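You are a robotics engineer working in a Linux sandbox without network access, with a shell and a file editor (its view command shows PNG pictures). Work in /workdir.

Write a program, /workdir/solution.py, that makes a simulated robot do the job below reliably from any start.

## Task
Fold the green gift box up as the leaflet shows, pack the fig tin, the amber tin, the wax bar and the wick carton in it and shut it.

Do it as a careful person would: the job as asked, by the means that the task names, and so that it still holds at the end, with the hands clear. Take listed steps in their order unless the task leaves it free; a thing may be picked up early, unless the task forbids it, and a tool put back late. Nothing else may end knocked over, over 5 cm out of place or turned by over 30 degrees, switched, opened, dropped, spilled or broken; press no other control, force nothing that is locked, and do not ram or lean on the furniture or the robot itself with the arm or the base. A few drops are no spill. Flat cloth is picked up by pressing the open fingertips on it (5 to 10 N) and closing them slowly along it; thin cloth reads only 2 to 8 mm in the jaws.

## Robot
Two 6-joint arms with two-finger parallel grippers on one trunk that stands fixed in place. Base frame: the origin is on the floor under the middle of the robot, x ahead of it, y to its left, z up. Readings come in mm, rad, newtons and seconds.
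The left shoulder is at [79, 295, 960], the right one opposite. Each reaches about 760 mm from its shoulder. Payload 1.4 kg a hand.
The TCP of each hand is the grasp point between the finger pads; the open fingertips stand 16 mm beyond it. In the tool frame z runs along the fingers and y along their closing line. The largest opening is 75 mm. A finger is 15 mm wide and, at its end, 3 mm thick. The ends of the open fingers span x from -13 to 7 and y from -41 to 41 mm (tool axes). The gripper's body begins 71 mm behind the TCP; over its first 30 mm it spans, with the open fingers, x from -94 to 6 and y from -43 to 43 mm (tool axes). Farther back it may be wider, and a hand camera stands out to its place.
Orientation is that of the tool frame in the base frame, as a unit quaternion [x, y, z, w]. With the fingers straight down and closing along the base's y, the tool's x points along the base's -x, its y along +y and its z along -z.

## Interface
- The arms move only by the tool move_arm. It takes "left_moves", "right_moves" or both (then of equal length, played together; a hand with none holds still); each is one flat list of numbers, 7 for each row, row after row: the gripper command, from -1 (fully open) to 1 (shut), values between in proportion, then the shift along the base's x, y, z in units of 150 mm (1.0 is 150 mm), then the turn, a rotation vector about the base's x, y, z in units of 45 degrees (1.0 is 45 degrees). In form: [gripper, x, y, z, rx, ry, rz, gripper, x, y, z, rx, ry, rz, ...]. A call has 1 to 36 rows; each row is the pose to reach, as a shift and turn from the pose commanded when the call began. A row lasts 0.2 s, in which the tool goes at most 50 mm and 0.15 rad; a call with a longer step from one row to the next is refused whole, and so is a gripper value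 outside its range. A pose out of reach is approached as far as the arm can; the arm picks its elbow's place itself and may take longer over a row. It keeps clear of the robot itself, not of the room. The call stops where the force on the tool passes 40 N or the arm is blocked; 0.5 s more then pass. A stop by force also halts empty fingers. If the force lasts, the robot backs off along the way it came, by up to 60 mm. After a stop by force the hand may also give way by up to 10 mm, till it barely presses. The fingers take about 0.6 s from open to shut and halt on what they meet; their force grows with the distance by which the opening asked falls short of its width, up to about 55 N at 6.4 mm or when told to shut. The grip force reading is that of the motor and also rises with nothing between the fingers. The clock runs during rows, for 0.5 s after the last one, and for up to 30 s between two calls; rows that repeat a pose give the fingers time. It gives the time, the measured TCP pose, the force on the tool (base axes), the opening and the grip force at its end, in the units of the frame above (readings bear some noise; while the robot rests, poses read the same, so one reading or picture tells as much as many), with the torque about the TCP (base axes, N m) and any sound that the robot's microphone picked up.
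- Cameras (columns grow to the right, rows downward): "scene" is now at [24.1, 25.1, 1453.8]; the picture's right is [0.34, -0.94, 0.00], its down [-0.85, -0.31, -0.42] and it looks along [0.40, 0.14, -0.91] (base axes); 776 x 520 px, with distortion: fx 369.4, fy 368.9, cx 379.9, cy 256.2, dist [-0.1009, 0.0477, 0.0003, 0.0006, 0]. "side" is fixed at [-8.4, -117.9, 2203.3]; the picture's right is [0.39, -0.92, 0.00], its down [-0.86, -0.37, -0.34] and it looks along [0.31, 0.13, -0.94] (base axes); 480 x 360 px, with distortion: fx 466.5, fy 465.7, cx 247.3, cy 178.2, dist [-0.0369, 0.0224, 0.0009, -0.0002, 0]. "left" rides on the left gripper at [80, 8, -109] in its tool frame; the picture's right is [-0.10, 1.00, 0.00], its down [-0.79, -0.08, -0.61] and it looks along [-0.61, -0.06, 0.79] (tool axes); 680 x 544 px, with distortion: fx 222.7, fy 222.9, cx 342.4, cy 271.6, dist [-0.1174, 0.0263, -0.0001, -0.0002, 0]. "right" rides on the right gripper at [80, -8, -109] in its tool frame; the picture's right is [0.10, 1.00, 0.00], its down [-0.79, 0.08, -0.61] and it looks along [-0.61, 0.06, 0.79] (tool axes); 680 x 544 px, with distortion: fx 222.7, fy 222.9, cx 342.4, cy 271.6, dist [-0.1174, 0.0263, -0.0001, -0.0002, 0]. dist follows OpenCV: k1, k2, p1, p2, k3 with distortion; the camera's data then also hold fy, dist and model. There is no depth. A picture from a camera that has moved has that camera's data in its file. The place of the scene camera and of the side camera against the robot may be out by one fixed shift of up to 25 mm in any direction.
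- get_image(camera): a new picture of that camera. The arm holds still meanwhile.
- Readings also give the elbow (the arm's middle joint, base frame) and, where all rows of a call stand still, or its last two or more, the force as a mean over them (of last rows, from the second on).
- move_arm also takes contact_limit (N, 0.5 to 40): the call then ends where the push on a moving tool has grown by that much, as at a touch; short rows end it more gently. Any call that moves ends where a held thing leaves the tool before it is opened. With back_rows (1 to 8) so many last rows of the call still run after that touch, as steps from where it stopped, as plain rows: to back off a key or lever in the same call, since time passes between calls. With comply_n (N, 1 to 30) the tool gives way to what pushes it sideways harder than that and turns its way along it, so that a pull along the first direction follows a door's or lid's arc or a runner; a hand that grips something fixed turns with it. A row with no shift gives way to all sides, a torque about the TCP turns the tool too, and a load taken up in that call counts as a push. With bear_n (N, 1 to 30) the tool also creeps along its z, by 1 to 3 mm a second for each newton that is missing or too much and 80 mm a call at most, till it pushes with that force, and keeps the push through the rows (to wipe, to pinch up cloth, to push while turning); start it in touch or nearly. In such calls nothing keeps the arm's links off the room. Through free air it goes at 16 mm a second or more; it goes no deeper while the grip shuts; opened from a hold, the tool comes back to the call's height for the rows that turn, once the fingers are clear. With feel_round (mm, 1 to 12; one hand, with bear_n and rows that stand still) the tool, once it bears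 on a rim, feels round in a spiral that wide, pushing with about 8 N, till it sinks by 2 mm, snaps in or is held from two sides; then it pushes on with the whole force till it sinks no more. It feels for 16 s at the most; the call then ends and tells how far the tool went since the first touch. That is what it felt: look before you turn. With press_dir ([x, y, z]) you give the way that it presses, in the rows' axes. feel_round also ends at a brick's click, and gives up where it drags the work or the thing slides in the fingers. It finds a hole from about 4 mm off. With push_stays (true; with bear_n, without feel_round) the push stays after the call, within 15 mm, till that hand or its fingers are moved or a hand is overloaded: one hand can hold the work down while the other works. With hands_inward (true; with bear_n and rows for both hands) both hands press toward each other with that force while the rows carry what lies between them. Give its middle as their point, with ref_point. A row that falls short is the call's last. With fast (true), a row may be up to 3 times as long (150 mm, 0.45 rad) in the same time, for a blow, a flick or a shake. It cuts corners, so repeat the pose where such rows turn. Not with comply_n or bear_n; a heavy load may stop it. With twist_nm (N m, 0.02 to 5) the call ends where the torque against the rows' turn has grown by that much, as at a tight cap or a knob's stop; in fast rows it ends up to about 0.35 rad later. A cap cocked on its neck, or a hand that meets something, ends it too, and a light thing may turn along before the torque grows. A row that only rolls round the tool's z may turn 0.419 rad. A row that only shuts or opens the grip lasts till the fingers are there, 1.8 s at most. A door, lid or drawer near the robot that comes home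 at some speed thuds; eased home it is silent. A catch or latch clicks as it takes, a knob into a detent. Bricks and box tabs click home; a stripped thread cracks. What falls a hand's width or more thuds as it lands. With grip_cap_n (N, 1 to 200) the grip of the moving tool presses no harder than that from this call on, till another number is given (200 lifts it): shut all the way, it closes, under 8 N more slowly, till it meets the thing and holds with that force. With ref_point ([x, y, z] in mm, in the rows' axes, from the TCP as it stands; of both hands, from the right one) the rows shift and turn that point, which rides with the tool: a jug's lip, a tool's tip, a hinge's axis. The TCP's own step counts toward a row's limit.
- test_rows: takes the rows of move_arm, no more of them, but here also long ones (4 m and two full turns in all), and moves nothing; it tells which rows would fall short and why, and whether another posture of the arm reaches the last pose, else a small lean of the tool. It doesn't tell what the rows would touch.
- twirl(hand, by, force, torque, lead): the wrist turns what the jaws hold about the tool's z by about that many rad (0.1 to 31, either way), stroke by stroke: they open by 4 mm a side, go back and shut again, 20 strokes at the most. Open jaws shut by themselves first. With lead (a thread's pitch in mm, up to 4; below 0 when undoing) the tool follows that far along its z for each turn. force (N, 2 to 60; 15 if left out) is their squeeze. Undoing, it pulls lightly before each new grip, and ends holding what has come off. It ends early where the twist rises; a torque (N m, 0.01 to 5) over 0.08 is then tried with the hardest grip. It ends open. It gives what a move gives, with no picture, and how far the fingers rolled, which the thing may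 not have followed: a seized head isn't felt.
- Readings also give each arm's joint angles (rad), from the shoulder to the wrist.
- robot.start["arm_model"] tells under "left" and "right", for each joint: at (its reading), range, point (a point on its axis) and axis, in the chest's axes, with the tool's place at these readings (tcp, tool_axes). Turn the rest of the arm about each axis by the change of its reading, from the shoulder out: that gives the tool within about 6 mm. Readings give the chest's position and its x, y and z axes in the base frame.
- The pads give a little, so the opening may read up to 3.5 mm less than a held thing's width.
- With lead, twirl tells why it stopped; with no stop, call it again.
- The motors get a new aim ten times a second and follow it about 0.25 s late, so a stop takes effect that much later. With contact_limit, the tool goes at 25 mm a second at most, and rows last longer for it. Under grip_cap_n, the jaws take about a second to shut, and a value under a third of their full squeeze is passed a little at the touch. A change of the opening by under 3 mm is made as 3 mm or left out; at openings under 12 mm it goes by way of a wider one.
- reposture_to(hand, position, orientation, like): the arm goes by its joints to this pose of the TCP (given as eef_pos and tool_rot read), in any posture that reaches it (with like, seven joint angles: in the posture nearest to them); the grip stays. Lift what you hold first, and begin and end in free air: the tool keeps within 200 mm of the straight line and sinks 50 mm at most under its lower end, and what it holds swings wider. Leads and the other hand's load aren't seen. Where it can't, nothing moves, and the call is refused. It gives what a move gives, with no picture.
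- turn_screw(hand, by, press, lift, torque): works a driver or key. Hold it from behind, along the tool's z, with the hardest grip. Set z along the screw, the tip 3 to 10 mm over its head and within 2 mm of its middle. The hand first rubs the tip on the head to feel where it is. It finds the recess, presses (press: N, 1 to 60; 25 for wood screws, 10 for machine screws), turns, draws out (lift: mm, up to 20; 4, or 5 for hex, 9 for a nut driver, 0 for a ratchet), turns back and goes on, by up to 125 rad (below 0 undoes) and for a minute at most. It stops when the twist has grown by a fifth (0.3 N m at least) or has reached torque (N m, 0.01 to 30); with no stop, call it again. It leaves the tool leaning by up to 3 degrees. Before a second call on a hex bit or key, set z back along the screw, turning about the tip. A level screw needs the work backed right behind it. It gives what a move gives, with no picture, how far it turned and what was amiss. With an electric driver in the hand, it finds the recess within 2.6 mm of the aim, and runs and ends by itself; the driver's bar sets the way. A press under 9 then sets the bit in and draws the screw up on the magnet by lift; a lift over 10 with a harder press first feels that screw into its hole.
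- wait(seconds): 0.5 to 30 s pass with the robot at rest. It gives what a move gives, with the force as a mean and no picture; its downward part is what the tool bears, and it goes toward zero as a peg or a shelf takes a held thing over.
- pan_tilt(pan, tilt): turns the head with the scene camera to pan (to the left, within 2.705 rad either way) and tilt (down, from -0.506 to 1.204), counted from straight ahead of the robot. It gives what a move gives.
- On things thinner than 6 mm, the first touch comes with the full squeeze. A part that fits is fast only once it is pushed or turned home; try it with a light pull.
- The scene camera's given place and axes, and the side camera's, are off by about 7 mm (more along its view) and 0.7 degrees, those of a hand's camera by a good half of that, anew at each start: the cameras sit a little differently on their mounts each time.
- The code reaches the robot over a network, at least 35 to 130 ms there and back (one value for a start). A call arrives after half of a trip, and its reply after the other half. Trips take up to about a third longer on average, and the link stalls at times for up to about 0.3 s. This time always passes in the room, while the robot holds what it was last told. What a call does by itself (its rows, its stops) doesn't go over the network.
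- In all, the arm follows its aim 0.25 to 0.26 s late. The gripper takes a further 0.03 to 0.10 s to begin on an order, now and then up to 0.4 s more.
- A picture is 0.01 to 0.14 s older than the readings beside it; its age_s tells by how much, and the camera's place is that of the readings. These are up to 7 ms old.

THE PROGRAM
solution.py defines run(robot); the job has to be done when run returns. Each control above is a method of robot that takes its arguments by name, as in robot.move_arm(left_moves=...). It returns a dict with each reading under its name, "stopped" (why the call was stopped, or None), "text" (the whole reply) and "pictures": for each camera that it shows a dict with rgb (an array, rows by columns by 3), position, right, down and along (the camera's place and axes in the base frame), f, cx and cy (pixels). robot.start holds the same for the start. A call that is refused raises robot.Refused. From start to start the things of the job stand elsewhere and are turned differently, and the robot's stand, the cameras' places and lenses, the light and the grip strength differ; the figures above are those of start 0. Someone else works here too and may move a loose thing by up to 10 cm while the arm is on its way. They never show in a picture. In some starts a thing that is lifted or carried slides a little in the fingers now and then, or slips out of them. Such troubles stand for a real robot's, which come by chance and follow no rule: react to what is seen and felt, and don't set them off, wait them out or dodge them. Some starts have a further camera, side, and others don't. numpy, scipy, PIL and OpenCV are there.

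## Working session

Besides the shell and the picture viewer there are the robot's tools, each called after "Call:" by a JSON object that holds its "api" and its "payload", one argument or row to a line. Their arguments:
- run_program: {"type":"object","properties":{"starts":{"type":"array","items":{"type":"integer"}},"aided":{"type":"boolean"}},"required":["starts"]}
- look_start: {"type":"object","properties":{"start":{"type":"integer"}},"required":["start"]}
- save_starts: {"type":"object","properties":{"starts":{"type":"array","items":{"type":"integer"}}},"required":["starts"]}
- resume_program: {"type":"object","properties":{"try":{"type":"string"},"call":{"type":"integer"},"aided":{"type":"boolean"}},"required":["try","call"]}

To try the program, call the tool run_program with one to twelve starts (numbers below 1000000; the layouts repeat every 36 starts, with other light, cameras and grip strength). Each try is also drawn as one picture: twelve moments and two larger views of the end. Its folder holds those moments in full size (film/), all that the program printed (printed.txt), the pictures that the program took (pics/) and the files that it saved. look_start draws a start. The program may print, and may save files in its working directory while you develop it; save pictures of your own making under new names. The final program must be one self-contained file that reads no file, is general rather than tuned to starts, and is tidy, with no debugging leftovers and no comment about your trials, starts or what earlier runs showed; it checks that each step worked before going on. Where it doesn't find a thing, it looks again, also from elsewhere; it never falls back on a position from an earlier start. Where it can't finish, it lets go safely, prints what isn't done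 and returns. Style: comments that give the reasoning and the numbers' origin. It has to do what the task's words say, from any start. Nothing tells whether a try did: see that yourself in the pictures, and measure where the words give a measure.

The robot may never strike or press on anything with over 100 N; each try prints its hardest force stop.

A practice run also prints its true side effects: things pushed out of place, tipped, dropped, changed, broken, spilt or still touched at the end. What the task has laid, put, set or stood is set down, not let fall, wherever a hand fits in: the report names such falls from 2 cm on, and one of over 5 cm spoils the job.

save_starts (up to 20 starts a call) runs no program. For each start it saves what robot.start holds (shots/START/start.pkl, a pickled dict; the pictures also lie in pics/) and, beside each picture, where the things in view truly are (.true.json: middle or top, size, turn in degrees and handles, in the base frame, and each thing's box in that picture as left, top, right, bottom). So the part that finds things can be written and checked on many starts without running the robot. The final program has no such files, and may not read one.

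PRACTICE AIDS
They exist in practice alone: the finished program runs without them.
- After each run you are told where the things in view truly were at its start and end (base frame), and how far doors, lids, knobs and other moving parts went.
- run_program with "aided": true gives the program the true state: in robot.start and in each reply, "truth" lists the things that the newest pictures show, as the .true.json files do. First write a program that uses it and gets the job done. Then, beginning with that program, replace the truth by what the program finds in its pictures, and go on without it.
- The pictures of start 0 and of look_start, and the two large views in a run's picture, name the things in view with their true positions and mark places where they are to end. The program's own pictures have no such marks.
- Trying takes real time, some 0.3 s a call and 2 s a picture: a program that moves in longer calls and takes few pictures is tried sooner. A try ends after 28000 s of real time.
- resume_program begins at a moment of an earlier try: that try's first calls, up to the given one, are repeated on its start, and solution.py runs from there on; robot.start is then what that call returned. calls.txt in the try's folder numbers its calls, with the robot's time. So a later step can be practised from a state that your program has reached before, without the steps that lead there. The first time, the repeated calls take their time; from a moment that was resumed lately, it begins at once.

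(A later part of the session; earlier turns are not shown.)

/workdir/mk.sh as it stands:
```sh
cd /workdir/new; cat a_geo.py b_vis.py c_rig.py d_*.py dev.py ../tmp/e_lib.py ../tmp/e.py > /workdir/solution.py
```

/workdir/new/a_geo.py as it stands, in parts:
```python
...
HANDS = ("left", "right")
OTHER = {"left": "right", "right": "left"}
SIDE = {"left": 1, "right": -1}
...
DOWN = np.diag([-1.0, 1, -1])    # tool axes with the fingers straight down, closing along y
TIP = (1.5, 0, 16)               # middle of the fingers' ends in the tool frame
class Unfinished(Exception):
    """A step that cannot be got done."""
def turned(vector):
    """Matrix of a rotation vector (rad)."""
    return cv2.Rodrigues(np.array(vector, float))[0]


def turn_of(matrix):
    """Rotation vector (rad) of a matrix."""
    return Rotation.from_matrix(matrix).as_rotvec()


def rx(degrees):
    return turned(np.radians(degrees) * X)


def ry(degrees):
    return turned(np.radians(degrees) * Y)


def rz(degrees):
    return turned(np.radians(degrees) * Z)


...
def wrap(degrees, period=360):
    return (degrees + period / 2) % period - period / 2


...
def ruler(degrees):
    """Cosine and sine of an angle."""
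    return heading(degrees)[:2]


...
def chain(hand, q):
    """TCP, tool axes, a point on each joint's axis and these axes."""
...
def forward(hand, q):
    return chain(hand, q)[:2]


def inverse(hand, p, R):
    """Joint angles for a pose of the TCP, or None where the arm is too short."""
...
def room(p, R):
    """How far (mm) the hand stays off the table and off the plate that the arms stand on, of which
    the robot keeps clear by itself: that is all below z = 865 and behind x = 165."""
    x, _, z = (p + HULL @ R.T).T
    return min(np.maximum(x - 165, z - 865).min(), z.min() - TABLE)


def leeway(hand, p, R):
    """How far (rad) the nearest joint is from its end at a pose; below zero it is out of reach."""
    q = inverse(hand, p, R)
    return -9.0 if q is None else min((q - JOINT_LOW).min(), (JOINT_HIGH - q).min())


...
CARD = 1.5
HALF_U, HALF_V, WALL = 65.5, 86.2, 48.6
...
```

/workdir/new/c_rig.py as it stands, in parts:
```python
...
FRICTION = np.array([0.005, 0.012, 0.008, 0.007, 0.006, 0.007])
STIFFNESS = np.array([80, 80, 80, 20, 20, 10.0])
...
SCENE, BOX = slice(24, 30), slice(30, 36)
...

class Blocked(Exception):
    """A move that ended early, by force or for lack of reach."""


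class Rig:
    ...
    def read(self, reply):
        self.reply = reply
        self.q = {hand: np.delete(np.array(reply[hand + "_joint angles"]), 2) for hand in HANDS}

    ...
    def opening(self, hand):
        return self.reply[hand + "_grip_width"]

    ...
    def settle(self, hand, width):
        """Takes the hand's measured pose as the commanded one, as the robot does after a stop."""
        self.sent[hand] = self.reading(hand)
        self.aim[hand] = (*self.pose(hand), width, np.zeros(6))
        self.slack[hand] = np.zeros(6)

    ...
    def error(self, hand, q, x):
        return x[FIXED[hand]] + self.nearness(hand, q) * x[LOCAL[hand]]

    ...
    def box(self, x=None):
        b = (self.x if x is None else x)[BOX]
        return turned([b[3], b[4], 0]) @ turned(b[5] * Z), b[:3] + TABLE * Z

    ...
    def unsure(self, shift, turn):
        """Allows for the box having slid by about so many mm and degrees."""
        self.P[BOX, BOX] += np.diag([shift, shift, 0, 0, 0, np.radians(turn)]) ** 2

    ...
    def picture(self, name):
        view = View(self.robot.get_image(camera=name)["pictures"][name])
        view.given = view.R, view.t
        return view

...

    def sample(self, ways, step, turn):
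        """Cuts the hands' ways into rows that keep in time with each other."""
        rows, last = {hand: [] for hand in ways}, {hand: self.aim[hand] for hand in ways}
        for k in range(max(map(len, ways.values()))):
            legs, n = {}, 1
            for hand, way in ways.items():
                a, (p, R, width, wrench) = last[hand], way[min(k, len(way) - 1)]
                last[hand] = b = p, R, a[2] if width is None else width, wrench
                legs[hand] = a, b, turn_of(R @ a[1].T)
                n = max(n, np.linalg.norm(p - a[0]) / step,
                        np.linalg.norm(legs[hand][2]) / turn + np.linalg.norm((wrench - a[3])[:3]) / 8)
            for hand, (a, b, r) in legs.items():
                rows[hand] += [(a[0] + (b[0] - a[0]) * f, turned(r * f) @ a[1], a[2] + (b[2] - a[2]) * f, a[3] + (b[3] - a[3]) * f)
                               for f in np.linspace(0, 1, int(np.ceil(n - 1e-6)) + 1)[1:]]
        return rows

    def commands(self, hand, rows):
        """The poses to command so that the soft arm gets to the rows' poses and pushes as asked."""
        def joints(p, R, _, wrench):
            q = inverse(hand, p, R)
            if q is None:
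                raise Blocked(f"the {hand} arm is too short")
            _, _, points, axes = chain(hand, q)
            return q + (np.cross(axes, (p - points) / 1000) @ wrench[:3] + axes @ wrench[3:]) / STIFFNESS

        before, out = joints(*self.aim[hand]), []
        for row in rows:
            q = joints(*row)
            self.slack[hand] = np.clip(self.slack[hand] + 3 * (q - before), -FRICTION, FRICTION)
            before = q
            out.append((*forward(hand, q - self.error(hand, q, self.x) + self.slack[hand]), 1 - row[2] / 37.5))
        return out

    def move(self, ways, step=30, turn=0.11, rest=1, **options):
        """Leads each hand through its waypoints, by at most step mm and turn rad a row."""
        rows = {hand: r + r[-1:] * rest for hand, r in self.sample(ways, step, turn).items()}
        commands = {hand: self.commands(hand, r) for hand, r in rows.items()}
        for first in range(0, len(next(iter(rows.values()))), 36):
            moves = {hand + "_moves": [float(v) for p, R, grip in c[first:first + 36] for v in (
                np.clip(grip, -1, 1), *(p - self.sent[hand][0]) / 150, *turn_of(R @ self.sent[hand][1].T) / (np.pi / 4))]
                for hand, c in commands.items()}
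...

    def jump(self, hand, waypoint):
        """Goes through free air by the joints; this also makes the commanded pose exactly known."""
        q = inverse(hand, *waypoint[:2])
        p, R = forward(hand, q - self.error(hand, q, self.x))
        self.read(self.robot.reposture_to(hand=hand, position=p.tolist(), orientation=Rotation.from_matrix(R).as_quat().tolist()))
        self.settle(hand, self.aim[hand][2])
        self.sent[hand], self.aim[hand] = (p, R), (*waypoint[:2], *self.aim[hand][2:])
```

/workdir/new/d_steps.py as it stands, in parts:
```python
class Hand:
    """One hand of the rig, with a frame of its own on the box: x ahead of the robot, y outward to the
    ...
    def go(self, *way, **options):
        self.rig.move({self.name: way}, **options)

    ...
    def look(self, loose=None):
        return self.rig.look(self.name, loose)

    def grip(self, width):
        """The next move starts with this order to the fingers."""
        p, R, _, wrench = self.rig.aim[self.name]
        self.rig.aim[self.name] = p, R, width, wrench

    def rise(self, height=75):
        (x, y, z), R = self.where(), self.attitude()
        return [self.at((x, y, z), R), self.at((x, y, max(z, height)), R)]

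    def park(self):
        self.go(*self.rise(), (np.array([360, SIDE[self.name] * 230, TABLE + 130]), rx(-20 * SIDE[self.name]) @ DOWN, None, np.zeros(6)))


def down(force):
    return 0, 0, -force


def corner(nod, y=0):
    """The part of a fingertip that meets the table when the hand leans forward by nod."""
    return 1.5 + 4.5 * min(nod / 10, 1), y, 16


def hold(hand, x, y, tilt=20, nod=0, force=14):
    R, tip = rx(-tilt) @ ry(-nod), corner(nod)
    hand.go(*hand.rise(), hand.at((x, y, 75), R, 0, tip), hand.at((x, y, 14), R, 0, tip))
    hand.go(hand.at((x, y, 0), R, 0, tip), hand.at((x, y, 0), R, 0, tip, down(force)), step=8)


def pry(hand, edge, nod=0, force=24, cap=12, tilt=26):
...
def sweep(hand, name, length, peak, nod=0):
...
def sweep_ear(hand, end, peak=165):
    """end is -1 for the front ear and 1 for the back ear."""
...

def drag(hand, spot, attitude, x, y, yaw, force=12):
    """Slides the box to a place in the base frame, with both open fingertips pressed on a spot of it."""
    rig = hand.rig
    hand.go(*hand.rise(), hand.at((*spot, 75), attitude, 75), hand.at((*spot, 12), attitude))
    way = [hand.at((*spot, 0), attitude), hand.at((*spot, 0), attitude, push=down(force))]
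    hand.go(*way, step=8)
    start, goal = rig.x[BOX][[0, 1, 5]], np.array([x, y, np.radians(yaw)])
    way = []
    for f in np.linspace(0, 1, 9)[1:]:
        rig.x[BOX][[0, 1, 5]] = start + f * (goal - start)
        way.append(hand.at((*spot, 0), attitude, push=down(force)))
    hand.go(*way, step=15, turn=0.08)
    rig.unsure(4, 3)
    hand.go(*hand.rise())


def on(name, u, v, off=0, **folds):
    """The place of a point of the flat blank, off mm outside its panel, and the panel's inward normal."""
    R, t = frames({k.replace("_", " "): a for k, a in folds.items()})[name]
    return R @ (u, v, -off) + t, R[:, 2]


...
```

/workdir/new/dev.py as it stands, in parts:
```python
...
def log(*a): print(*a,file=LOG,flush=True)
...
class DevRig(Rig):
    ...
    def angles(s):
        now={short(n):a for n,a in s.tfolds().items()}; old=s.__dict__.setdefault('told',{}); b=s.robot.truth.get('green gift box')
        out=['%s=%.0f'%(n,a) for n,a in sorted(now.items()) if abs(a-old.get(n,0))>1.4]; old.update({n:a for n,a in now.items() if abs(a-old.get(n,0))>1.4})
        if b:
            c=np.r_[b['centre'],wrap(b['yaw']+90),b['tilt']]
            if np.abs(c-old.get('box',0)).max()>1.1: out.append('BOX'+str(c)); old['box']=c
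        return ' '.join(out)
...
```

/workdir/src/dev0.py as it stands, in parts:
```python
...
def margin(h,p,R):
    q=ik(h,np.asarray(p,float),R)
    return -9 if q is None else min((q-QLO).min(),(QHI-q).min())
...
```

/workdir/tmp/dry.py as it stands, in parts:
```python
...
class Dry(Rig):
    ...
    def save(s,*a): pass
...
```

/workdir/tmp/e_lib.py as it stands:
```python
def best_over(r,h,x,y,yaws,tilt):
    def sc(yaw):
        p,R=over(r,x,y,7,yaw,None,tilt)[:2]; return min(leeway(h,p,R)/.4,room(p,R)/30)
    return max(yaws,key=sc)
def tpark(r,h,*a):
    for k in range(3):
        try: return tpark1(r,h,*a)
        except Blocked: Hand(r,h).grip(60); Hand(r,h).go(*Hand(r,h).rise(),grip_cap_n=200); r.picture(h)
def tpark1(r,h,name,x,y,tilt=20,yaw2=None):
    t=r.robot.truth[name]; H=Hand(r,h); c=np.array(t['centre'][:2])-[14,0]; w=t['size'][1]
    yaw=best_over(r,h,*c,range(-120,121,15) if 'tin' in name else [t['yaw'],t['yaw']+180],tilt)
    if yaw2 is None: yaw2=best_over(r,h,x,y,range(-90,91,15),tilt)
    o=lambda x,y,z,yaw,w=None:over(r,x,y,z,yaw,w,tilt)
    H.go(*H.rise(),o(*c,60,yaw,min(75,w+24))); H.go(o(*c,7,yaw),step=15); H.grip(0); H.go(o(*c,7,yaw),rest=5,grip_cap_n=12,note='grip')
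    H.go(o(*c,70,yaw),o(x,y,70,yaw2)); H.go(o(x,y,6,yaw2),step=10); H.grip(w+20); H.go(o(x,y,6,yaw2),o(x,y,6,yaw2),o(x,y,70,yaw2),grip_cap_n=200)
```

```bash
cd /workdir; python3 - <<'E'
import re
p='new/c_rig.py'; s=open(p).read()
a=s.index('    def sample(self'); b=s.index('    def jump(self')
s=s[:a]+'''    def sample(self, ways, step, turn):
        """Cuts the hands' ways into rows that keep in time with each other."""
        rows, last = {hand: [] for hand in ways}, {hand: self.aim[hand] for hand in ways}
        for k in range(max(map(len, ways.values()))):
            legs, n = {}, 1
            for hand, way in ways.items():
                a, (p, R, width, wrench) = last[hand], way[min(k, len(way) - 1)]
                last[hand] = b = p, R, a[2] if width is None else width, wrench
                r, qa, qb = turn_of(R @ a[1].T), inverse(hand, *a[:2]), inverse(hand, p, R)
                # A wide roll goes the way round that the wrist can take, which may be the longer one.
                roll = 0 if qa is None or qb is None else abs(qb[5] - qa[5])
                legs[hand] = a, b, (qa, qb) if roll > 1.5 else None
                n = max(n, np.linalg.norm(p - a[0]) / step,
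                        max(np.linalg.norm(r), roll * (roll > 1.5)) / turn + np.linalg.norm((wrench - a[3])[:3]) / 8)
            for hand, (a, b, q) in legs.items():
                for f in np.linspace(0, 1, int(np.ceil(n - 1e-6)) + 1)[1:]:
                    p, R, *rest = between(a, b, f)
                    rows[hand].append((p, forward(hand, q[0] + f * (q[1] - q[0]))[1] if q else R, *rest))
        return rows

    def commands(self, hand, rows):
        """The poses to command so that the soft arm gets to the rows' poses and pushes as asked."""
        def joints(p, R, _, wrench):
            q = inverse(hand, p, R)
            if q is None:
                raise Blocked(f"the {hand} arm is too short")
            _, _, points, axes = chain(hand, q)
            return q + (np.cross(axes, (p - points) / 1000) @ wrench[:3] + axes @ wrench[3:]) / STIFFNESS

        before, out = joints(*self.aim[hand]), []
        for row in rows:
            q = joints(*row)
            self.slack[hand] = np.clip(self.slack[hand] + 3 * (q - before), -FRICTION, FRICTION)
            before = q
            out.append((*forward(hand, q - self.error(hand, q, self.x) + self.slack[hand]), 1 - row[2] / 37.5))
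        return out

    def move(self, ways, step=35, turn=0.12, rest=1, **options):
        """Leads each hand through its waypoints, by at most step mm and turn rad a row."""
        aims = {hand: r + r[-1:] * rest for hand, r in self.sample(ways, step, turn).items()}
        commands = {hand: self.commands(hand, r) for hand, r in aims.items()}
        rows, last = [], {hand: (*self.sent[hand], commands[hand][0][2]) for hand in ways}
        for k in range(len(next(iter(aims.values())))):
            now = {hand: c[k] for hand, c in commands.items()}
            # The robot takes 50 mm and 0.15 rad a row at the most.
            n = 1 + int(max(max(np.linalg.norm(now[hand][0] - last[hand][0]) / 49,
                                np.linalg.norm(turn_of(now[hand][1] @ last[hand][1].T)) / 0.147) for hand in ways))
            rows += [{hand: (between(last[hand], now[hand], (i + 1) / n), aims[hand][k]) for hand in ways} for i in range(n)]
            last = now
        for first in range(0, len(rows), 36):
            some = rows[first:first + 36]
            self.read(self.robot.move_arm(**options, **{hand + "_moves": [
                float(v) for (p, R, grip), _ in (row[hand] for row in some)
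                for v in (np.clip(grip, -1, 1), *(p - self.sent[hand][0]) / 150, *turn_of(R @ self.sent[hand][1].T) / (np.pi / 4))]
                for hand in ways}))
            for hand, (command, self.aim[hand]) in some[-1].items():
                self.sent[hand] = command[:2]
            short = [hand for hand in ways if f"{hand} hand out of reach" in self.reply["text"]]
            if self.reply["stopped"] or short:
                for hand in ways:
                    self.settle(hand, self.aim[hand][2])
                raise Blocked(self.reply["stopped"] or f"the {short[0]} arm falls short")

'''+s[b:]
s=s.replace('''class Blocked(Exception):''','''def between(a, b, f):
    """The pose that lies the fraction f of the way from a to b, with whatever numbers follow it."""
    return (a[0] + f * (b[0] - a[0]), turned(f * turn_of(b[1] @ a[1].T)) @ a[1],
            *(u + f * (v - u) for u, v in zip(a[2:], b[2:])))


class Blocked(Exception):''')
open(p,'w').write(s)
p='new/d_steps.py'; s=open(p).read()
a=s.index('def drag('); b=s.index('def on(')
s=s[:a]+'''def margin(hand, p, R):
    return min(leeway(hand, p, R) / 0.15, room(p, R) / 10)


def haul(rig, x, y, yaw):
    """Slides the box to a place in the base frame, held by a standing side; a wide turn takes several holds."""
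    for _ in range(6):
        start = rig.x[BOX][[0, 1, 5]]
        way = np.array([x - start[0], y - start[1], np.radians(wrap(yaw - np.degrees(start[2])))])
        if np.hypot(*way[:2]) < 12 and abs(way[2]) < np.radians(4):
            return

        def grasp(side, roll, nod, f, depth, width=None, lift=0):
            angle, (cx, cy, turn) = rig.folds[side + " side"], start + f * way
            tip = rx(angle) @ (0, WALL - depth, 0) + (0, HALF_V, lift)
            B, M = turned(turn * Z), np.diag([1, SIDE[side], 1])
            R = B @ M @ rx(angle - 90) @ M @ rz(roll) @ ry(-nod) @ DOWN
            return np.array([cx, cy, rig.box()[1][2]]) + B @ M @ tip - R @ TIP, R, width, np.zeros(6)

        steps, best = np.linspace(0, 1, 13), None
        for hand, side, roll, nod in product(HANDS, HANDS, (0, 180), (0, 15, 30)):
            if rig.folds[side + " side"] > 60:
                margins = np.minimum.accumulate([min(margin(hand, *grasp(side, roll, nod, f, d)[:2]) for d in (28, -30)) for f in steps])
                n = (margins > 1).sum()
                if n > 1 and (best is None or (n, min(margins[n - 1], 3) - nod / 30) > best[0]):
                    best = (n, min(margins[n - 1], 3) - nod / 30), hand, (side, roll, nod), steps[:n]
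        if best is None:
            break
        _, name, how, steps = best
        hand = Hand(rig, name)
        Hand(rig, OTHER[name]).park()
        hand.go(*hand.rise(), grasp(*how, 0, -30, 40))
        hand.look()
        start, way = rig.x[BOX][[0, 1, 5]], way + start - rig.x[BOX][[0, 1, 5]]
        hand.go(grasp(*how, 0, 28), step=15)
        hand.grip(0)
        hand.go(grasp(*how, 0, 28), rest=3)
        hand.go(*(grasp(*how, f, 28, lift=3) for f in steps), grasp(*how, steps[-1], 28), step=20, turn=0.08)
        hand.grip(40)
        hand.go(grasp(*how, steps[-1], 28), grasp(*how, steps[-1], 28), grasp(*how, steps[-1], -30), step=15)
        rig.x[BOX][[0, 1, 5]] = start + steps[-1] * way
        rig.unsure(5, 3)
        hand.look()
        hand.park()
    raise Unfinished("the box could not be moved to where the hands can work on it")


'''+s[b:]
open(p,'w').write(s)
p='new/a_geo.py'; s=open(p).read(); open(p,'w').write('from itertools import product\n\n'+s)
E
cat > tmp/e.py <<'E'
def run(robot):
    r=start(robot,('032','sides')); r.cheat=True; L,R=Hand(r,'left'),Hand(r,'right'); r.quiet=True
    r.picture('scene')
    tpark(r,'left','wick carton',270,450,10); L.park(); r.look('scene')
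    haul(r,385,0,0); r.look('scene')
    for h in HANDS:
        H,O=Hand(r,h),Hand(r,OTHER[h])
        hold(O,92,10,15,10); sweep_ear(H,-1); H.park(); hold(O,-85,10,15); sweep_ear(H,1); H.park(); O.park(); r.unsure(2,1); r.look('scene'); log(r.angles())
    r.save('ears'); r.quiet=False
    for h in HANDS:
        H,O=Hand(r,h,0,(188,82.1)),Hand(r,OTHER[h])
        pry(H,40.6,35); H.park(); r.unsure(2,1); hold(O,175,15,20,25); sweep(H,h+' wing',40.6,176,20); H.park(); O.park(); r.unsure(2,1); log(r.angles())
    r.look('scene'); r.save('wings'); r.quiet=True
    haul(r,385,30,-90); r.look('scene'); r.save('w1')
E
sh mk.sh
```

```text
(no output)
```

Call:
{"api": "resume_program", "payload": {
  "try": "032_start13",
  "call": 106,
  "aided": true
}}

```text
start 13: the program crashed; ended at 366 s after 60 calls; force stops 1, the hardest at 40 N; side effects: none; picture: runs/033_start13/film.png
truly, at the start (base frame, mm): green gift box middle [398.0, -27.0, 741.0], turned -88.0 degrees; fig tin middle [269.0, -210.0, 749.0], turned -6.0 degrees; green gift box inside top [400.0, -27.0, 742.0], turned -88.0 degrees; amber tin middle [400.0, -235.0, 749.0], turned 120.0 degrees; wax bar middle [327.0, 194.0, 749.0], turned -88.0 degrees; wick carton middle [246.0, 240.0, 749.0], turned -96.0 degrees; green gift box right side middle [403.0, -138.0, 741.0], turned to -0.0 degrees (shut 90.0, open 0.0); green gift box right front ear middle [311.0, -141.0, 741.0], turned to -0.0 degrees (shut 90.0, open 0.0); green gift box left side middle [394.0, 83.0, 741.0], turned to -0.0 degrees (shut 90.0, open 0.0); green gift box left front ear middle [302.0, 80.0, 741.0], turned to -0.0 degrees (shut 90.0, open 0.0); green gift box right back ear middle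 [492.0, -134.0, 741.0], turned to 0.0 degrees (shut 90.0, open 0.0); green gift box front wall middle [308.0, -31.0, 741.0], turned to -0.0 degrees (shut 90.0, open 0.0); green gift box left back ear middle [483.0, 87.0, 741.0], turned to 0.0 degrees (shut 90.0, open 0.0); green gift box wall top middle [281.0, -32.0, 741.0], turned to -0.0 degrees (shut 90.0, open 0.0); green gift box inner wall middle [254.0, -33.0, 741.0], turned to -0.0 degrees (shut 90.0, open 0.0); green gift box back wall middle [488.0, -24.0, 741.0], turned to -0.0 degrees (shut 90.0, open 0.0)
truly, at the end (base frame, mm): green gift box middle [396.0, -6.0, 741.0], turned -91.0 degrees; fig tin middle [578.0, -306.0, 749.0], turned -156.0 degrees; green gift box inside top [397.0, -6.0, 743.0], turned -91.0 degrees; amber tin middle [639.0, -252.0, 749.0], turned 136.0 degrees; wax bar middle [344.0, 374.0, 749.0], turned 90.0 degrees; wick carton middle [284.0, 451.0, 749.0], turned -106.0 degrees; green gift box lid middle [571.0, -8.0, 741.0], turned to -0.0 degrees (shut 90.0, open 0.0); green gift box left lid wing middle [576.0, 91.0, 747.0], turned to 18.7 degrees (shut 90.0, open 0.0); green gift box lid flap middle [652.0, -10.0, 741.0], turned to 0.1 degrees (shut 90.0, open 0.0); green gift box right lid wing middle [573.0, -109.0, 741.0], turned to 0.0 degrees (shut 90.0, open 0.0); green gift box back wall middle [486.0, -7.0, 741.0], turned to 0.0 degrees (shut 90.0, open 0.0); green gift box right back ear middle [457.0, -75.0, 772.0], turned to 90.7 degrees (shut 90.0, open 0.0); green gift box left back ear middle [459.0, 62.0, 773.0], turned to 90.5 degrees (shut 90.0, open 0.0); green gift box right side middle [394.0, -99.0, 764.0], turned to 72.2 degrees (shut 90.0,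 open 0.0); green gift box left side middle [397.0, 89.0, 764.0], turned to 71.1 degrees (shut 90.0, open 0.0); green gift box right front ear middle [332.0, -70.0, 773.0], turned to 89.3 degrees (shut 90.0, open 0.0)
truly, parts that move: green gift box right side turns from 90 (shut) to 0 (open) degrees: -0 at the start, -0 to 145.2 on the way, 72.2 at the end; green gift box right front ear turns from 90 (shut) to 0 (open) degrees: -0 at the start, -21.1 to 167.6 on the way, 89.3 at the end; green gift box left side turns from 90 (shut) to 0 (open) degrees: -0 at the start, -0 to 145.8 on the way, 71.1 at the end; green gift box left front ear turns from 90 (shut) to 0 (open) degrees: -0 at the start, -22.5 to 166.3 on the way, 88.8 at the end; green gift box right back ear turns from 90 (shut) to 0 (open) degrees: 0 at the start, -21.1 to 170.1 on the way, 90.7 at the end; green gift box front wall turns from 90 (shut) to 0 (open) degrees: -0 at the start, -0 to 0.1 on the way, -0 at the end; green gift box left back ear turns from 90 (shut) to 0 (open) degrees: 0 at the start, -22.5 to 169.7 on the way, 90.5 at the end; green gift box wall top turns from 90 (shut) to 0 (open) degrees: -0 at the start, -0 to 0.1 on the way, 0.1 at the end
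Traceback (most recent call last):
  File "solution.py", line 913, in run
    pry(H,40.6,35); H.park(); r.unsure(2,1); hold(O,175,15,20,25); sweep(H,h+' wing',40.6,176,20); H.park(); O.park(); r.unsure(2,1); log(r.angles())
                                                                   ~~~~~^^^^^^^^^^^^^^^^^^^^^^^^^
  File "solution.py", line 739, in sweep
    hand.go(hand.at((0, length + 7, 1), R, 0, tip), hand.at((0, y, 1), R, 0, tip), hand.at((0, y, 1), R, 0, tip, (0, -3, 0)), step=5)
    ~~~~~~~^^^^^^^^^^^^^^^^^^^^^^^^^^^^^^^^^^^^^^^^^^^^^^^^^^^^^^^^^^^^^^^^^^^^^^^^^^^^^^^^^^^^^^^^^^^^^^^^^^^^^^^^^^^^^^^^^^^^^^^^^^
  File "solution.py", line 671, in go
    self.rig.move({self.name: way}, **options)
    ~~~~~~~~~~~~~^^^^^^^^^^^^^^^^^^^^^^^^^^^^^
  File "solution.py", line 876, in move
    try: Rig.move(s,ways,**kw)
         ~~~~~~~~^^^^^^^^^^^^^
  File "solution.py", line 646, in move
    raise Blocked(self.reply["stopped"] or f"the {short[0]} arm falls short")
<run_path>.Blocked: stopped in row 9 (left hand): the force on the tool passed its limit at 40 N (the readings are from after the stop); the commanded pose is now the measured one
```

```bash
cd /workdir; ./L 0 170
```

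```text
110 grip l [-127 296 7] is [-131 293 3] F [-0 0 2] w29.3 g13  
   look 115 scene  280/302  box [384 -27] 2.5 off [-14.5 1.3 -1.4] 0.5 
   look 118 left  210/342 moved [-0.6 0.5 1.0] box [384 -27] 2.5 off [-14.0 1.0 -1.4] 0.5 
   look 123 left  210/341 moved [0.6 1.0 0.1] box [383 -1] -0.5 off [-12.6 3.2 -1.5] 0.5 
   look 125 scene  282/303  box [383 -1] -0.6 off [-13.1 2.9 -1.5] 0.4 
   look 139 scene  310/340  box [382 -1] -0.7 off [-13.5 2.5 -1.5] 0.3 
lbe=91 lfe=89 ls=71 BOX[396 -4 741 -1 0]
   look 153 scene  353/372  box [382 -3] -0.5 off [-13.7 2.3 -1.5] 0.5 
rbe=91 rfe=89 rs=72
SAVED ears at call 153
154  l [192 91 79] is [192 88 79] F [-5 2 0] w74.9 g0  
155  l [192 91 14] is [190 88 14] F [-3 2 3] w74.9 g0  
   look 156 left  104/119 moved [-1.3 -0.5 -0.3] box [383 -2] -0.6 off [-13.3 3.3 -1.5] 0.4 
157  l [192 88 3] is [183 86 -7] F [-4 1 28] w65.7 g2  BOX[395 -6 741 -1 0]
158  l [192 83 16] is [188 82 9] F [-3 1 23] w44.5 g0  lw=19
159  l [192 86 58] is [189 85 53] F [5 -3 -1] w75.0 g0  
160  l [-26 226 116] is [-28 222 111] F [3 0 -0] w75.0 g0  
161  r [179 -16 16] is [179 -15 18] F [-0 -1 2] w0.0 g44  
162  r [179 -16 2] is [177 -17 0] F [-6 -3 16] w0.0 g43  
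163  l [192 139 26] is [198 134 42] F [-6 1 6] w0.0 g44  
164  l [192 135 8] is [198 132 39] F [-13 3 12] w0.0 g45  
   look 165 left  104/130 moved [1.0 3.6 1.8] box [382 -3] -1.1 off [-13.4 2.9 -1.4] -0.1 lw=19~1(19)
166  l [192 114 2] is [195 120 49] F [-0 -0 2] w0.0 g0 ['stops so far: 1, the hardest at 40 N', 'stopped in row 9 (left hand): the force on the tool passed its limit at 4
```

```bash
cd /workdir; cat > tmp/e.py <<'E'
def ray(a): return rx(a)@Y
def front_up(hand):
    R=rx(-38); face=(1.5,-4.5,6); length=100.3
    def arc(angle, radius, point, normal=0, radial=0):
        return hand.at(radius*ray(angle), R, 0, point, rx(angle) @ (0, -radial, normal))
    hand.go(*hand.rise(), hand.at((0, length + 15, 75), R, 0), hand.at((0, length + 15, 25), R))
    hand.go(hand.at((0, length + 11, 7), R), step=15)
    hand.look({'inner wall': 8})
    hand.go(hand.at((0, length + 7, 1), R), hand.at((0, length-8, 1), R), hand.at((0, length-8, 1), R, push=(0, -3, 0)), step=5)
    hand.go(*(arc(a, r, face, 2, 2) for a,r in ((10,98),(18,96),(26,92))), step=8)
    hand.go(*(arc(a, r, face, 2, 2) for a,r in ((30,75),(30,49))), step=8); hand.rig.picture('left')
    hand.go(*(arc(a, 49, face, 4, 2) for a in (40,48,56)), step=8)
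    hand.go(*(arc(a, 38, (1.5,-3,16), 4) for a in (65,75,85,91)), step=8,rest=3); hand.rig.picture('left')
def roll_over(hand):
    def at(phi,tilt,width=None,d=25):
        p=CARD/2*Z+WALL*Z+5.9*ray(90+phi/2)+d*ray(90+phi)+2*ray(phi)
        if width is None: width=(1-p[1])/ruler(tilt)[0]
        return hand.at(p,rx(-tilt),width,(1.5,-width/2,16),-3*ray(phi))
    hand.go(hand.at((0,3,60),rx(-45),0),at(0,50,0,18),at(20,50,8,20),at(40,50,24,22),step=10); hand.rig.picture('left')
    hand.go(at(60,50),at(75,47),at(90,42),step=10); hand.rig.picture('left')
    hand.go(at(105,38,None,28),at(120,33,None,30),at(135,26,None,30),step=10); hand.rig.picture('left')
    hand.go(at(150,16,None,30),at(165,5,None,30),step=10)
    hand.grip(0); hand.go(hand.at((0,-3,16),rx(0),0),rest=4,grip_cap_n=25); hand.rig.picture('left')
    hand.grip(40); hand.go(hand.at((0,-3,16),rx(0)),rest=3,grip_cap_n=200); hand.go(*hand.rise(90)); hand.rig.picture('left')
def run(robot):
    r=start(robot,('033','ears')); r.cheat=True; r.quiet=True
    haul(r,385,30,-90); r.look('scene'); r.save('w1'); r.quiet=False
    L,R=Hand(r,'left',90,(0,HALF_U)),Hand(r,'right',90)
    pry(L,100.3); r.unsure(2,1); hold(R,0,25); r.save('pried'); front_up(L); r.save('up'); roll_over(L); L.park(); R.park(); r.look('scene'); r.save('front')
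E
sh mk.sh
```

```text
(no output)
```

Call:
{"api": "resume_program", "payload": {
  "try": "033_start13",
  "call": 153,
  "aided": true
}}

```text
start 13: the program crashed; ended at 386 s after 24 calls; force stops 0; side effects: none; picture: runs/034_start13/film.png
truly, at the start (base frame, mm): green gift box middle [398.0, -27.0, 741.0], turned -88.0 degrees; fig tin middle [269.0, -210.0, 749.0], turned -6.0 degrees; green gift box inside top [400.0, -27.0, 742.0], turned -88.0 degrees; amber tin middle [400.0, -235.0, 749.0], turned 120.0 degrees; wax bar middle [327.0, 194.0, 749.0], turned -88.0 degrees; wick carton middle [246.0, 240.0, 749.0], turned -96.0 degrees; green gift box right side middle [403.0, -138.0, 741.0], turned to -0.0 degrees (shut 90.0, open 0.0); green gift box right front ear middle [311.0, -141.0, 741.0], turned to -0.0 degrees (shut 90.0, open 0.0); green gift box left side middle [394.0, 83.0, 741.0], turned to -0.0 degrees (shut 90.0, open 0.0); green gift box left front ear middle [302.0, 80.0, 741.0], turned to -0.0 degrees (shut 90.0, open 0.0); green gift box right back ear middle [492.0, -134.0, 741.0], turned to 0.0 degrees (shut 90.0, open 0.0); green gift box front wall middle [308.0, -31.0, 741.0], turned to -0.0 degrees (shut 90.0, open 0.0); green gift box left back ear middle [483.0, 87.0, 741.0], turned to 0.0 degrees (shut 90.0, open 0.0); green gift box wall top middle [281.0, -32.0, 741.0], turned to -0.0 degrees (shut 90.0, open 0.0); green gift box inner wall middle [254.0, -33.0, 741.0], turned to -0.0 degrees (shut 90.0, open 0.0); green gift box back wall middle [488.0, -24.0, 741.0], turned to -0.0 degrees (shut 90.0, open 0.0)
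truly, at the end (base frame, mm): green gift box middle [393.0, 24.0, 741.0], turned 179.0 degrees; fig tin middle [578.0, -306.0, 749.0], turned -156.0 degrees; green gift box inside top [393.0, 22.0, 743.0], turned 179.0 degrees; amber tin middle [639.0, -252.0, 749.0], turned 136.0 degrees; wax bar middle [344.0, 374.0, 749.0], turned 90.0 degrees; wick carton middle [284.0, 451.0, 749.0], turned -106.0 degrees; green gift box wall top middle [395.0, 141.0, 741.0], turned to 4.6 degrees (shut 90.0, open 0.0); green gift box front wall middle [394.0, 114.0, 741.0], turned to -0.0 degrees (shut 90.0, open 0.0); green gift box inner wall middle [395.0, 167.0, 743.0], turned to -0.4 degrees (shut 90.0, open 0.0); green gift box right front ear middle [328.0, 88.0, 773.0], turned to 89.0 degrees (shut 90.0, open 0.0); green gift box left front ear middle [457.0, 82.0, 771.0], turned to 97.1 degrees (shut 90.0, open 0.0); green gift box lid flap middle [390.0, -233.0, 741.0], turned to 0.0 degrees (shut 90.0, open 0.0); green gift box right side middle [300.0, 25.0, 765.0], turned to 72.4 degrees (shut 90.0, open 0.0); green gift box left side middle [485.0, 23.0, 765.0], turned to 77.2 degrees (shut 90.0, open 0.0); green gift box lid middle [391.0, -152.0, 741.0], turned to -0.0 degrees (shut 90.0, open 0.0); green gift box right lid wing middle [291.0, -154.0, 741.0], turned to 0.4 degrees (shut 90.0, open 0.0)
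truly, parts that move: green gift box right side turns from 90 (shut) to 0 (open) degrees: -0 at the start, -0 to 79.1 on the way, 72.4 at the end; green gift box right front ear turns from 90 (shut) to 0 (open) degrees: -0 at the start, -5.9 to 167.6 on the way, 89 at the end; green gift box left side turns from 90 (shut) to 0 (open) degrees: -0 at the start, -0 to 79.4 on the way, 77.2 at the end; green gift box left front ear turns from 90 (shut) to 0 (open) degrees: -0 at the start, -6.9 to 166.3 on the way, 97.1 at the end; green gift box right back ear turns from 90 (shut) to 0 (open) degrees: 0 at the start, -5.9 to 170.1 on the way, 90.7 at the end; green gift box front wall turns from 90 (shut) to 0 (open) degrees: -0 at the start, -0 to 0.3 on the way, -0 at the end; green gift box left back ear turns from 90 (shut) to 0 (open) degrees: 0 at the start, -6.9 to 169.7 on the way, 90.5 at the end; green gift box wall top turns from 90 (shut) to 0 (open) degrees: -0 at the start, -0 to 4.6 on the way, 4.6 at the end
Traceback (most recent call last):
  File "solution.py", line 930, in run
    pry(L,100.3); r.unsure(2,1); hold(R,0,25); r.save('pried'); front_up(L); r.save('up'); roll_over(L); L.park(); R.park(); r.look('scene'); r.save('front')
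    ~~~^^^^^^^^^
  File "solution.py", line 722, in pry
    hand.go(*(at(y, 0, roll, 0, -31.5, force) for roll in (3, tilt)), rest=3, grip_cap_n=cap)
    ~~~~~~~^^^^^^^^^^^^^^^^^^^^^^^^^^^^^^^^^^^^^^^^^^^^^^^^^^^^^^^^^^^^^^^^^^^^^^^^^^^^^^^^^^
  File "solution.py", line 671, in go
    self.rig.move({self.name: way}, **options)
    ~~~~~~~~~~~~~^^^^^^^^^^^^^^^^^^^^^^^^^^^^^
  File "solution.py", line 876, in move
    try: Rig.move(s,ways,**kw)
         ~~~~~~~~^^^^^^^^^^^^^
  File "solution.py", line 646, in move
    raise Blocked(self.reply["stopped"] or f"the {short[0]} arm falls short")
<run_path>.Blocked: stopped in row 8 (left hand): the held thing left the tool; the commanded pose is now the measured one
```

```bash
cd /workdir; ./L 0 170
```

```text
   look 156 left  219/319 moved [0.3 1.5 0.3] box [382 -4] -0.5 off [-14.1 0.7 -1.9] 0.5 
   look 161 left  195/320 moved [-3.8 -4.3 1.4] box [390 22] -75.1 off [-9.4 2.2 -1.6] -0.1 
   look 165 left  197/318 moved [-0.6 2.0 -0.7] box [389 22] -75.2 off [-10.5 2.0 -1.5] -0.2 
   look 170 left  196/316 moved [-3.7 2.4 -0.4] box [382 26] -90.3 off [-10.8 3.0 -1.4] 0.7 
   look 172 scene  315/419  box [381 25] -90.4 off [-11.7 2.1 -1.4] 0.6 
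SAVED w1 at call 172
173  l [-134 0 76] is [-131 -2 75] F [-4 -7 -0] w75.0 g0  BOX[393 23 741 -91 0]
174  l [-134 0 11] is [-131 -2 10] F [-1 -0 2] w75.0 g0  
   look 175 left  130/227 moved [-0.0 3.7 0.3] box [381 25] -90.4 off [-12.0 1.6 -1.2] 0.6 
176  l [-131 0 0] is [-132 -4 -4] F [-2 4 24] w66.5 g8  
177  l [-127 0 14] is [-124 -3 13] F [0 1 21] w31.0 g0 ['stopped in row 8 (left hand): the held thing left the tool; the commanded pose is now the measured one'] lfe=99 l
```

```bash
cd /workdir; cp tmp/e.py tmp/e_front.py; sed -i '/^def run/,$d' tmp/e_front.py; cat tmp/e_front.py > tmp/e.py; cat >> tmp/e.py <<'E'
def run(robot):
    r=start(robot,('034','w1')); r.cheat=True; r.quiet=True
    hand=Hand(r,'left',90,(0,HALF_U)); edge=100.3; force=24; nod=0
    def at(y, z, roll, width, finger, push=0):
        return hand.at((0, y, z), rx(roll) @ ry(-nod), width, corner(nod, finger), down(push))
    hand.go(*hand.rise(), at(edge + 6, 75, -2, 75, 37.5))
    hand.go(at(edge + 6, 10, -2, 75, 37.5), step=15)
    hand.look(); r.quiet=False
    y = edge - 34.6
    hand.go(at(y + 1, 0, -2, 75, 0), at(y + 1, 0, -2, 75, 0, 7),
            *(at(y, 0, -2, w, 0, f) for w, f in ((70, 7), (65, 7), (65, 7), (65, force))), step=8, rest=0)
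    hand.grip(0)
    hand.go(at(y,0,-2,0,0,force),rest=2,grip_cap_n=7); hand.go(at(y,0,-2,0,0,force),rest=2); r.picture('left')
    y -= 32.5
    for roll in (0,3,6,10,15,20,26,33,40):
        hand.go(at(y, 0, roll, 0, -31.5, force),rest=0,pt=(1.5,r.opening('left')/2,16))
        if roll in (6,20): r.picture('left')
    r.picture('left')
    hand.grip(75)
    hand.go(at(y, 0, 40, 75, -31.5), at(y, 50, 10, 75, -31.5), grip_cap_n=200)
E
sh mk.sh
```

```text
(no output)
```

Call:
{"api": "resume_program", "payload": {
  "try": "034_start13",
  "call": 172,
  "aided": true
}}

```text
start 13: the program crashed; ended at 396 s after 14 calls; force stops 0; side effects: none; picture: runs/035_start13/film.png
truly, at the start (base frame, mm): green gift box middle [398.0, -27.0, 741.0], turned -88.0 degrees; fig tin middle [269.0, -210.0, 749.0], turned -6.0 degrees; green gift box inside top [400.0, -27.0, 742.0], turned -88.0 degrees; amber tin middle [400.0, -235.0, 749.0], turned 120.0 degrees; wax bar middle [327.0, 194.0, 749.0], turned -88.0 degrees; wick carton middle [246.0, 240.0, 749.0], turned -96.0 degrees; green gift box right side middle [403.0, -138.0, 741.0], turned to -0.0 degrees (shut 90.0, open 0.0); green gift box right front ear middle [311.0, -141.0, 741.0], turned to -0.0 degrees (shut 90.0, open 0.0); green gift box left side middle [394.0, 83.0, 741.0], turned to -0.0 degrees (shut 90.0, open 0.0); green gift box left front ear middle [302.0, 80.0, 741.0], turned to -0.0 degrees (shut 90.0, open 0.0); green gift box right back ear middle [492.0, -134.0, 741.0], turned to 0.0 degrees (shut 90.0, open 0.0); green gift box front wall middle [308.0, -31.0, 741.0], turned to -0.0 degrees (shut 90.0, open 0.0); green gift box left back ear middle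 [483.0, 87.0, 741.0], turned to 0.0 degrees (shut 90.0, open 0.0); green gift box wall top middle [281.0, -32.0, 741.0], turned to -0.0 degrees (shut 90.0, open 0.0); green gift box inner wall middle [254.0, -33.0, 741.0], turned to -0.0 degrees (shut 90.0, open 0.0); green gift box back wall middle [488.0, -24.0, 741.0], turned to -0.0 degrees (shut 90.0, open 0.0)
truly, at the end (base frame, mm): green gift box middle [394.0, 22.0, 741.0], turned 180.0 degrees; fig tin middle [578.0, -306.0, 749.0], turned -156.0 degrees; green gift box inside top [394.0, 20.0, 743.0], turned 180.0 degrees; amber tin middle [639.0, -252.0, 749.0], turned 136.0 degrees; wax bar middle [344.0, 374.0, 749.0], turned 90.0 degrees; wick carton middle [284.0, 451.0, 749.0], turned -106.0 degrees; green gift box wall top middle [395.0, 139.0, 741.0], turned to 0.7 degrees (shut 90.0, open 0.0); green gift box inner wall middle [395.0, 166.0, 741.0], turned to -0.4 degrees (shut 90.0, open 0.0); green gift box front wall middle [394.0, 112.0, 741.0], turned to -0.0 degrees (shut 90.0, open 0.0); green gift box right front ear middle [329.0, 86.0, 773.0], turned to 89.1 degrees (shut 90.0, open 0.0); green gift box left front ear middle [460.0, 84.0, 773.0], turned to 89.3 degrees (shut 90.0, open 0.0); green gift box lid flap middle [392.0, -235.0, 741.0], turned to 0.0 degrees (shut 90.0, open 0.0); green gift box right side middle [300.0, 23.0, 765.0], turned to 72.4 degrees (shut 90.0, open 0.0); green gift box lid middle [392.0, -154.0, 741.0], turned to 0.0 degrees (shut 90.0, open 0.0); green gift box left side middle [488.0, 21.0, 764.0], turned to 71.5 degrees (shut 90.0, open 0.0); green gift box right lid wing middle [292.0, -156.0, 741.0], turned to 0.4 degrees (shut 90.0, open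 0.0)
truly, parts that move: green gift box right side turns from 90 (shut) to 0 (open) degrees: -0 at the start, -0 to 72.4 on the way, 72.4 at the end; green gift box right front ear turns from 90 (shut) to 0 (open) degrees: -0 at the start, -0 to 89.4 on the way, 89.1 at the end; green gift box left side turns from 90 (shut) to 0 (open) degrees: -0 at the start, -0 to 71.5 on the way, 71.5 at the end; green gift box left front ear turns from 90 (shut) to 0 (open) degrees: -0 at the start, -0 to 90.4 on the way, 89.3 at the end; green gift box right back ear turns from 90 (shut) to 0 (open) degrees: 0 at the start, 0 to 90.8 on the way, 90.7 at the end; green gift box front wall turns from 90 (shut) to 0 (open) degrees: -0 at the start, -0.1 to 0.3 on the way, -0 at the end; green gift box left back ear turns from 90 (shut) to 0 (open) degrees: 0 at the start, 0 to 90.6 on the way, 90.5 at the end; green gift box wall top turns from 90 (shut) to 0 (open) degrees: -0 at the start, -0 to 11.3 on the way, 0.7 at the end
Traceback (most recent call last):
  File "solution.py", line 941, in run
    hand.go(at(y, 0, roll, 0, -31.5, force),rest=0,pt=(1.5,r.opening('left')/2,16))
    ~~~~~~~^^^^^^^^^^^^^^^^^^^^^^^^^^^^^^^^^^^^^^^^^^^^^^^^^^^^^^^^^^^^^^^^^^^^^^^^
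  File "solution.py", line 671, in go
    self.rig.move({self.name: way}, **options)
    ~~~~~~~~~~~~~^^^^^^^^^^^^^^^^^^^^^^^^^^^^^
  File "solution.py", line 876, in move
    try: Rig.move(s,ways,**kw)
         ~~~~~~~~^^^^^^^^^^^^^
  File "solution.py", line 646, in move
    raise Blocked(self.reply["stopped"] or f"the {short[0]} arm falls short")
<run_path>.Blocked: stopped in row 1 (left hand): the held thing left the tool; the commanded pose is now the measured one
```

```bash
cd /workdir; ./L 0 170
```

```text
   look 175 left  125/227 moved [0.0 3.1 0.1] box [381 25] -90.4 off [-12.0 1.6 -1.2] 0.6 
176  l [-131 -0 0] is [-132 -4 -4] F [-1 3 24] w66.1 g5  BOX[393 23 741 -91 0]
177  l [-131 -0 0] is [-132 -4 -4] F [-1 3 24] w66.1 g6  
178  l [-131 -0 0] is [-132 -4 -4] F [-1 3 24] w66.1 g5  
180  l [-163 -0 0] is [-164 -2 -3] F [-5 -1 24] w65.9 g5  
181  l [-163 0 3] is [-165 -2 0] F [-4 -1 23] w65.9 g4  iw=3 wt=3
182  l [-163 0 7] is [-165 -2 5] F [-2 2 23] w63.6 g11  iw=5 wt=5
184  l [-161 0 11] is [-162 -1 10] F [-3 -0 24] w63.5 g9  iw=8 wt=8
185  l [-160 0 16] is [-161 -2 15] F [-2 -1 22] w62.9 g7  iw=11 lfe=90 wt=11
186  l [-158 0 22] is [-156 -4 23] F [-1 0 -0] w37.6 g0 ['stopped in row 1 (left hand): the held thing left the tool; the commanded pose is now the measured one'] iw=-0 w
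```

```bash
cd /workdir; python3 - <<'E'
s=open('tmp/e_front.py').read()
a=s.index('def front_up'); b=s.index('def roll_over')
s=s[:a]+'''def front_up(rig):
    hand,holder=Hand(rig,'left',90,(-68,HALF_U)),Hand(rig,'right')
    R=rx(-38); face=(1.5,-4.5,6); length=100.3
    def arc(angle, radius, point, normal=0, radial=0):
        return hand.at(radius*ray(angle), R, 0, point, rx(angle) @ (0, -radial, normal))
    angle=rig.folds['right side']
    def grasp(depth,width=None,pitch=0,push=0):
        p=rx(angle)@(0,WALL-depth,0)+(30-240,HALF_V,0)
        return holder.at(ry(pitch)@p+(240,0,0),ry(pitch)@rx(angle-90),width,push=down(push))
    holder.go(*holder.rise(),grasp(-30,40)); holder.look(); holder.go(grasp(28),step=15); holder.grip(0); holder.go(grasp(28),rest=3)
    hand.go(*hand.rise(), hand.at((0, length + 15, 75), R, 0), hand.at((0, length + 15, 25), R))
    hand.go(hand.at((0, length + 11, 7), R), step=15)
    hand.look()
    holder.go(grasp(28,pitch=6),step=10); rig.picture('left')
    hand.go(hand.at((0, length-12, 4), R), step=8)
    rig.move({'right':[grasp(28),grasp(28,push=5)],'left':[arc(22,92,face),arc(26,90,face,2,2)]},step=8); rig.picture('left')
    hand.go(*(arc(a, r, face, 2, 2) for a,r in ((30,75),(30,49))), step=8); hand.rig.picture('left')
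    hand.go(*(arc(a, 49, face, 4, 2) for a in (40,48,56)), step=8)
    hand.go(*(arc(a, 38, (1.5,-3,16), 4) for a in (65,75,85,91)), step=8,rest=3); hand.rig.picture('left')
    hand.go(*(arc(a, 38, TIP) for a in (75,55,35)), step=15)
    holder.grip(40); holder.go(grasp(28),grasp(28),grasp(-30),step=15)
'''+s[b:]
s=s.replace("    hand.go(hand.at((0,3,60),rx(-45),0),","    hand.go(hand.at((0,45,18),rx(-45),0)); hand.look(); hand.go(*(hand.at(38*ray(a),rx(-45)) for a in (45,65,85)),step=10)\n    hand.go(hand.at((0,3,60),rx(-45),0),")
open('tmp/e_front.py','w').write(s)
E
cat tmp/e_front.py > tmp/e.py; cat >> tmp/e.py <<'E'
def run(robot):
    r=start(robot,('034','w1')); r.cheat=True
    L,R=Hand(r,'left',90,(0,HALF_U)),Hand(r,'right',90)
    front_up(r); r.unsure(2,1); hold(R,0,35); r.save('up'); roll_over(L); L.park(); R.park(); r.look('scene'); r.save('front')
E
sh mk.sh
```

```text
(no output)
```

Call:
{"api": "resume_program", "payload": {
  "try": "034_start13",
  "call": 172,
  "aided": true
}}

```text
start 13: the program crashed; ended at 381 s after 1 calls; force stops 0; side effects: none; picture: runs/036_start13/film.png
truly, at the start (base frame, mm): green gift box middle [398.0, -27.0, 741.0], turned -88.0 degrees; fig tin middle [269.0, -210.0, 749.0], turned -6.0 degrees; green gift box inside top [400.0, -27.0, 742.0], turned -88.0 degrees; amber tin middle [400.0, -235.0, 749.0], turned 120.0 degrees; wax bar middle [327.0, 194.0, 749.0], turned -88.0 degrees; wick carton middle [246.0, 240.0, 749.0], turned -96.0 degrees; green gift box right side middle [403.0, -138.0, 741.0], turned to -0.0 degrees (shut 90.0, open 0.0); green gift box right front ear middle [311.0, -141.0, 741.0], turned to -0.0 degrees (shut 90.0, open 0.0); green gift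 box left side middle [394.0, 83.0, 741.0], turned to -0.0 degrees (shut 90.0, open 0.0); green gift box left front ear middle [302.0, 80.0, 741.0], turned to -0.0 degrees (shut 90.0, open 0.0); green gift box right back ear middle [492.0, -134.0, 741.0], turned to 0.0 degrees (shut 90.0, open 0.0); green gift box front wall middle [308.0, -31.0, 741.0], turned to -0.0 degrees (shut 90.0, open 0.0); green gift box left back ear middle [483.0, 87.0, 741.0], turned to 0.0 degrees (shut 90.0, open 0.0); green gift box wall top middle [281.0, -32.0, 741.0], turned to -0.0 degrees (shut 90.0, open 0.0); green gift box inner wall middle [254.0, -33.0, 741.0], turned to -0.0 degrees (shut 90.0, open 0.0); green gift box back wall middle [488.0, -24.0, 741.0], turned to -0.0 degrees (shut 90.0, open 0.0)
truly, at the end (base frame, mm): green gift box middle [393.0, 23.0, 741.0], turned 179.0 degrees; fig tin middle [578.0, -306.0, 749.0], turned -156.0 degrees; green gift box inside top [393.0, 22.0, 743.0], turned 179.0 degrees; amber tin middle [639.0, -252.0, 749.0], turned 136.0 degrees; wax bar middle [344.0, 374.0, 749.0], turned 90.0 degrees; wick carton middle [284.0, 451.0, 749.0], turned -106.0 degrees; green gift box right back ear middle [325.0, -38.0, 772.0], turned to 90.7 degrees (shut 90.0, open 0.0); green gift box right side middle [300.0, 24.0, 765.0], turned to 72.4 degrees (shut 90.0, open 0.0); green gift box back wall middle [392.0, -67.0, 741.0], turned to -0.0 degrees (shut 90.0, open 0.0); green gift box right lid wing middle [291.0, -154.0, 741.0], turned to 0.4 degrees (shut 90.0, open 0.0); green gift box inner wall middle [395.0, 167.0, 741.0], turned to -0.0 degrees (shut 90.0, open 0.0); green gift box right front ear middle [328.0, 87.0, 773.0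], turned to 89.3 degrees (shut 90.0, open 0.0); green gift box wall top middle [395.0, 141.0, 741.0], turned to 0.1 degrees (shut 90.0, open 0.0); green gift box lid middle [391.0, -152.0, 741.0], turned to 0.0 degrees (shut 90.0, open 0.0); green gift box front wall middle [394.0, 114.0, 741.0], turned to 0.1 degrees (shut 90.0, open 0.0); green gift box left back ear middle [462.0, -40.0, 773.0], turned to 90.5 degrees (shut 90.0, open 0.0)
truly, parts that move: green gift box right side turns from 90 (shut) to 0 (open) degrees: -0 at the start, -0 to 72.4 on the way, 72.4 at the end; green gift box right front ear turns from 90 (shut) to 0 (open) degrees: -0 at the start, -0 to 89.3 on the way, 89.3 at the end; green gift box left side turns from 90 (shut) to 0 (open) degrees: -0 at the start, -0 to -0 on the way, -0 at the end; green gift box left front ear turns from 90 (shut) to 0 (open) degrees: -0 at the start, -0 to 88.7 on the way, 88.7 at the end; green gift box right back ear turns from 90 (shut) to 0 (open) degrees: 0 at the start, 0 to 90.7 on the way, 90.7 at the end; green gift box front wall turns from 90 (shut) to 0 (open) degrees: -0 at the start, -0 to 0.1 on the way, 0.1 at the end; green gift box left back ear turns from 90 (shut) to 0 (open) degrees: 0 at the start, 0 to 90.5 on the way, 90.5 at the end; green gift box wall top turns from 90 (shut) to 0 (open) degrees: -0 at the start, -0 to 0.1 on the way, 0.1 at the end
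Traceback (most recent call last):
  File "solution.py", line 939, in run
    front_up(r); r.unsure(2,1); hold(R,0,35); r.save('up'); roll_over(L); L.park(); R.park(); r.look('scene'); r.save('front')
    ~~~~~~~~^^^
  File "solution.py", line 912, in front_up
    holder.go(*holder.rise(),grasp(-30,40)); holder.look(); holder.go(grasp(28),step=15); holder.grip(0); holder.go(grasp(28),rest=3)
    ~~~~~~~~~^^^^^^^^^^^^^^^^^^^^^^^^^^^^^^
  File "solution.py", line 671, in go
    self.rig.move({self.name: way}, **options)
    ~~~~~~~~~~~~~^^^^^^^^^^^^^^^^^^^^^^^^^^^^^
  File "solution.py", line 876, in move
    try: Rig.move(s,ways,**kw)
         ~~~~~~~~^^^^^^^^^^^^^
  File "solution.py", line 646, in move
    raise Blocked(self.reply["stopped"] or f"the {short[0]} arm falls short")
<run_path>.Blocked: the right arm falls short
```

```bash
cd /workdir; ./L 0 190
```

```text
LIMIT right -0.51
173  r [30 -110 75] is [74 -96 81] F [-2 3 0] w31.2 g0 ['right SHORT: row 20 (row 20: joint 6 at its end (1 is at the shoulder); short by 4.0 mm and 0.017 rad)'] BOX[393 23 741 -91 0]
```

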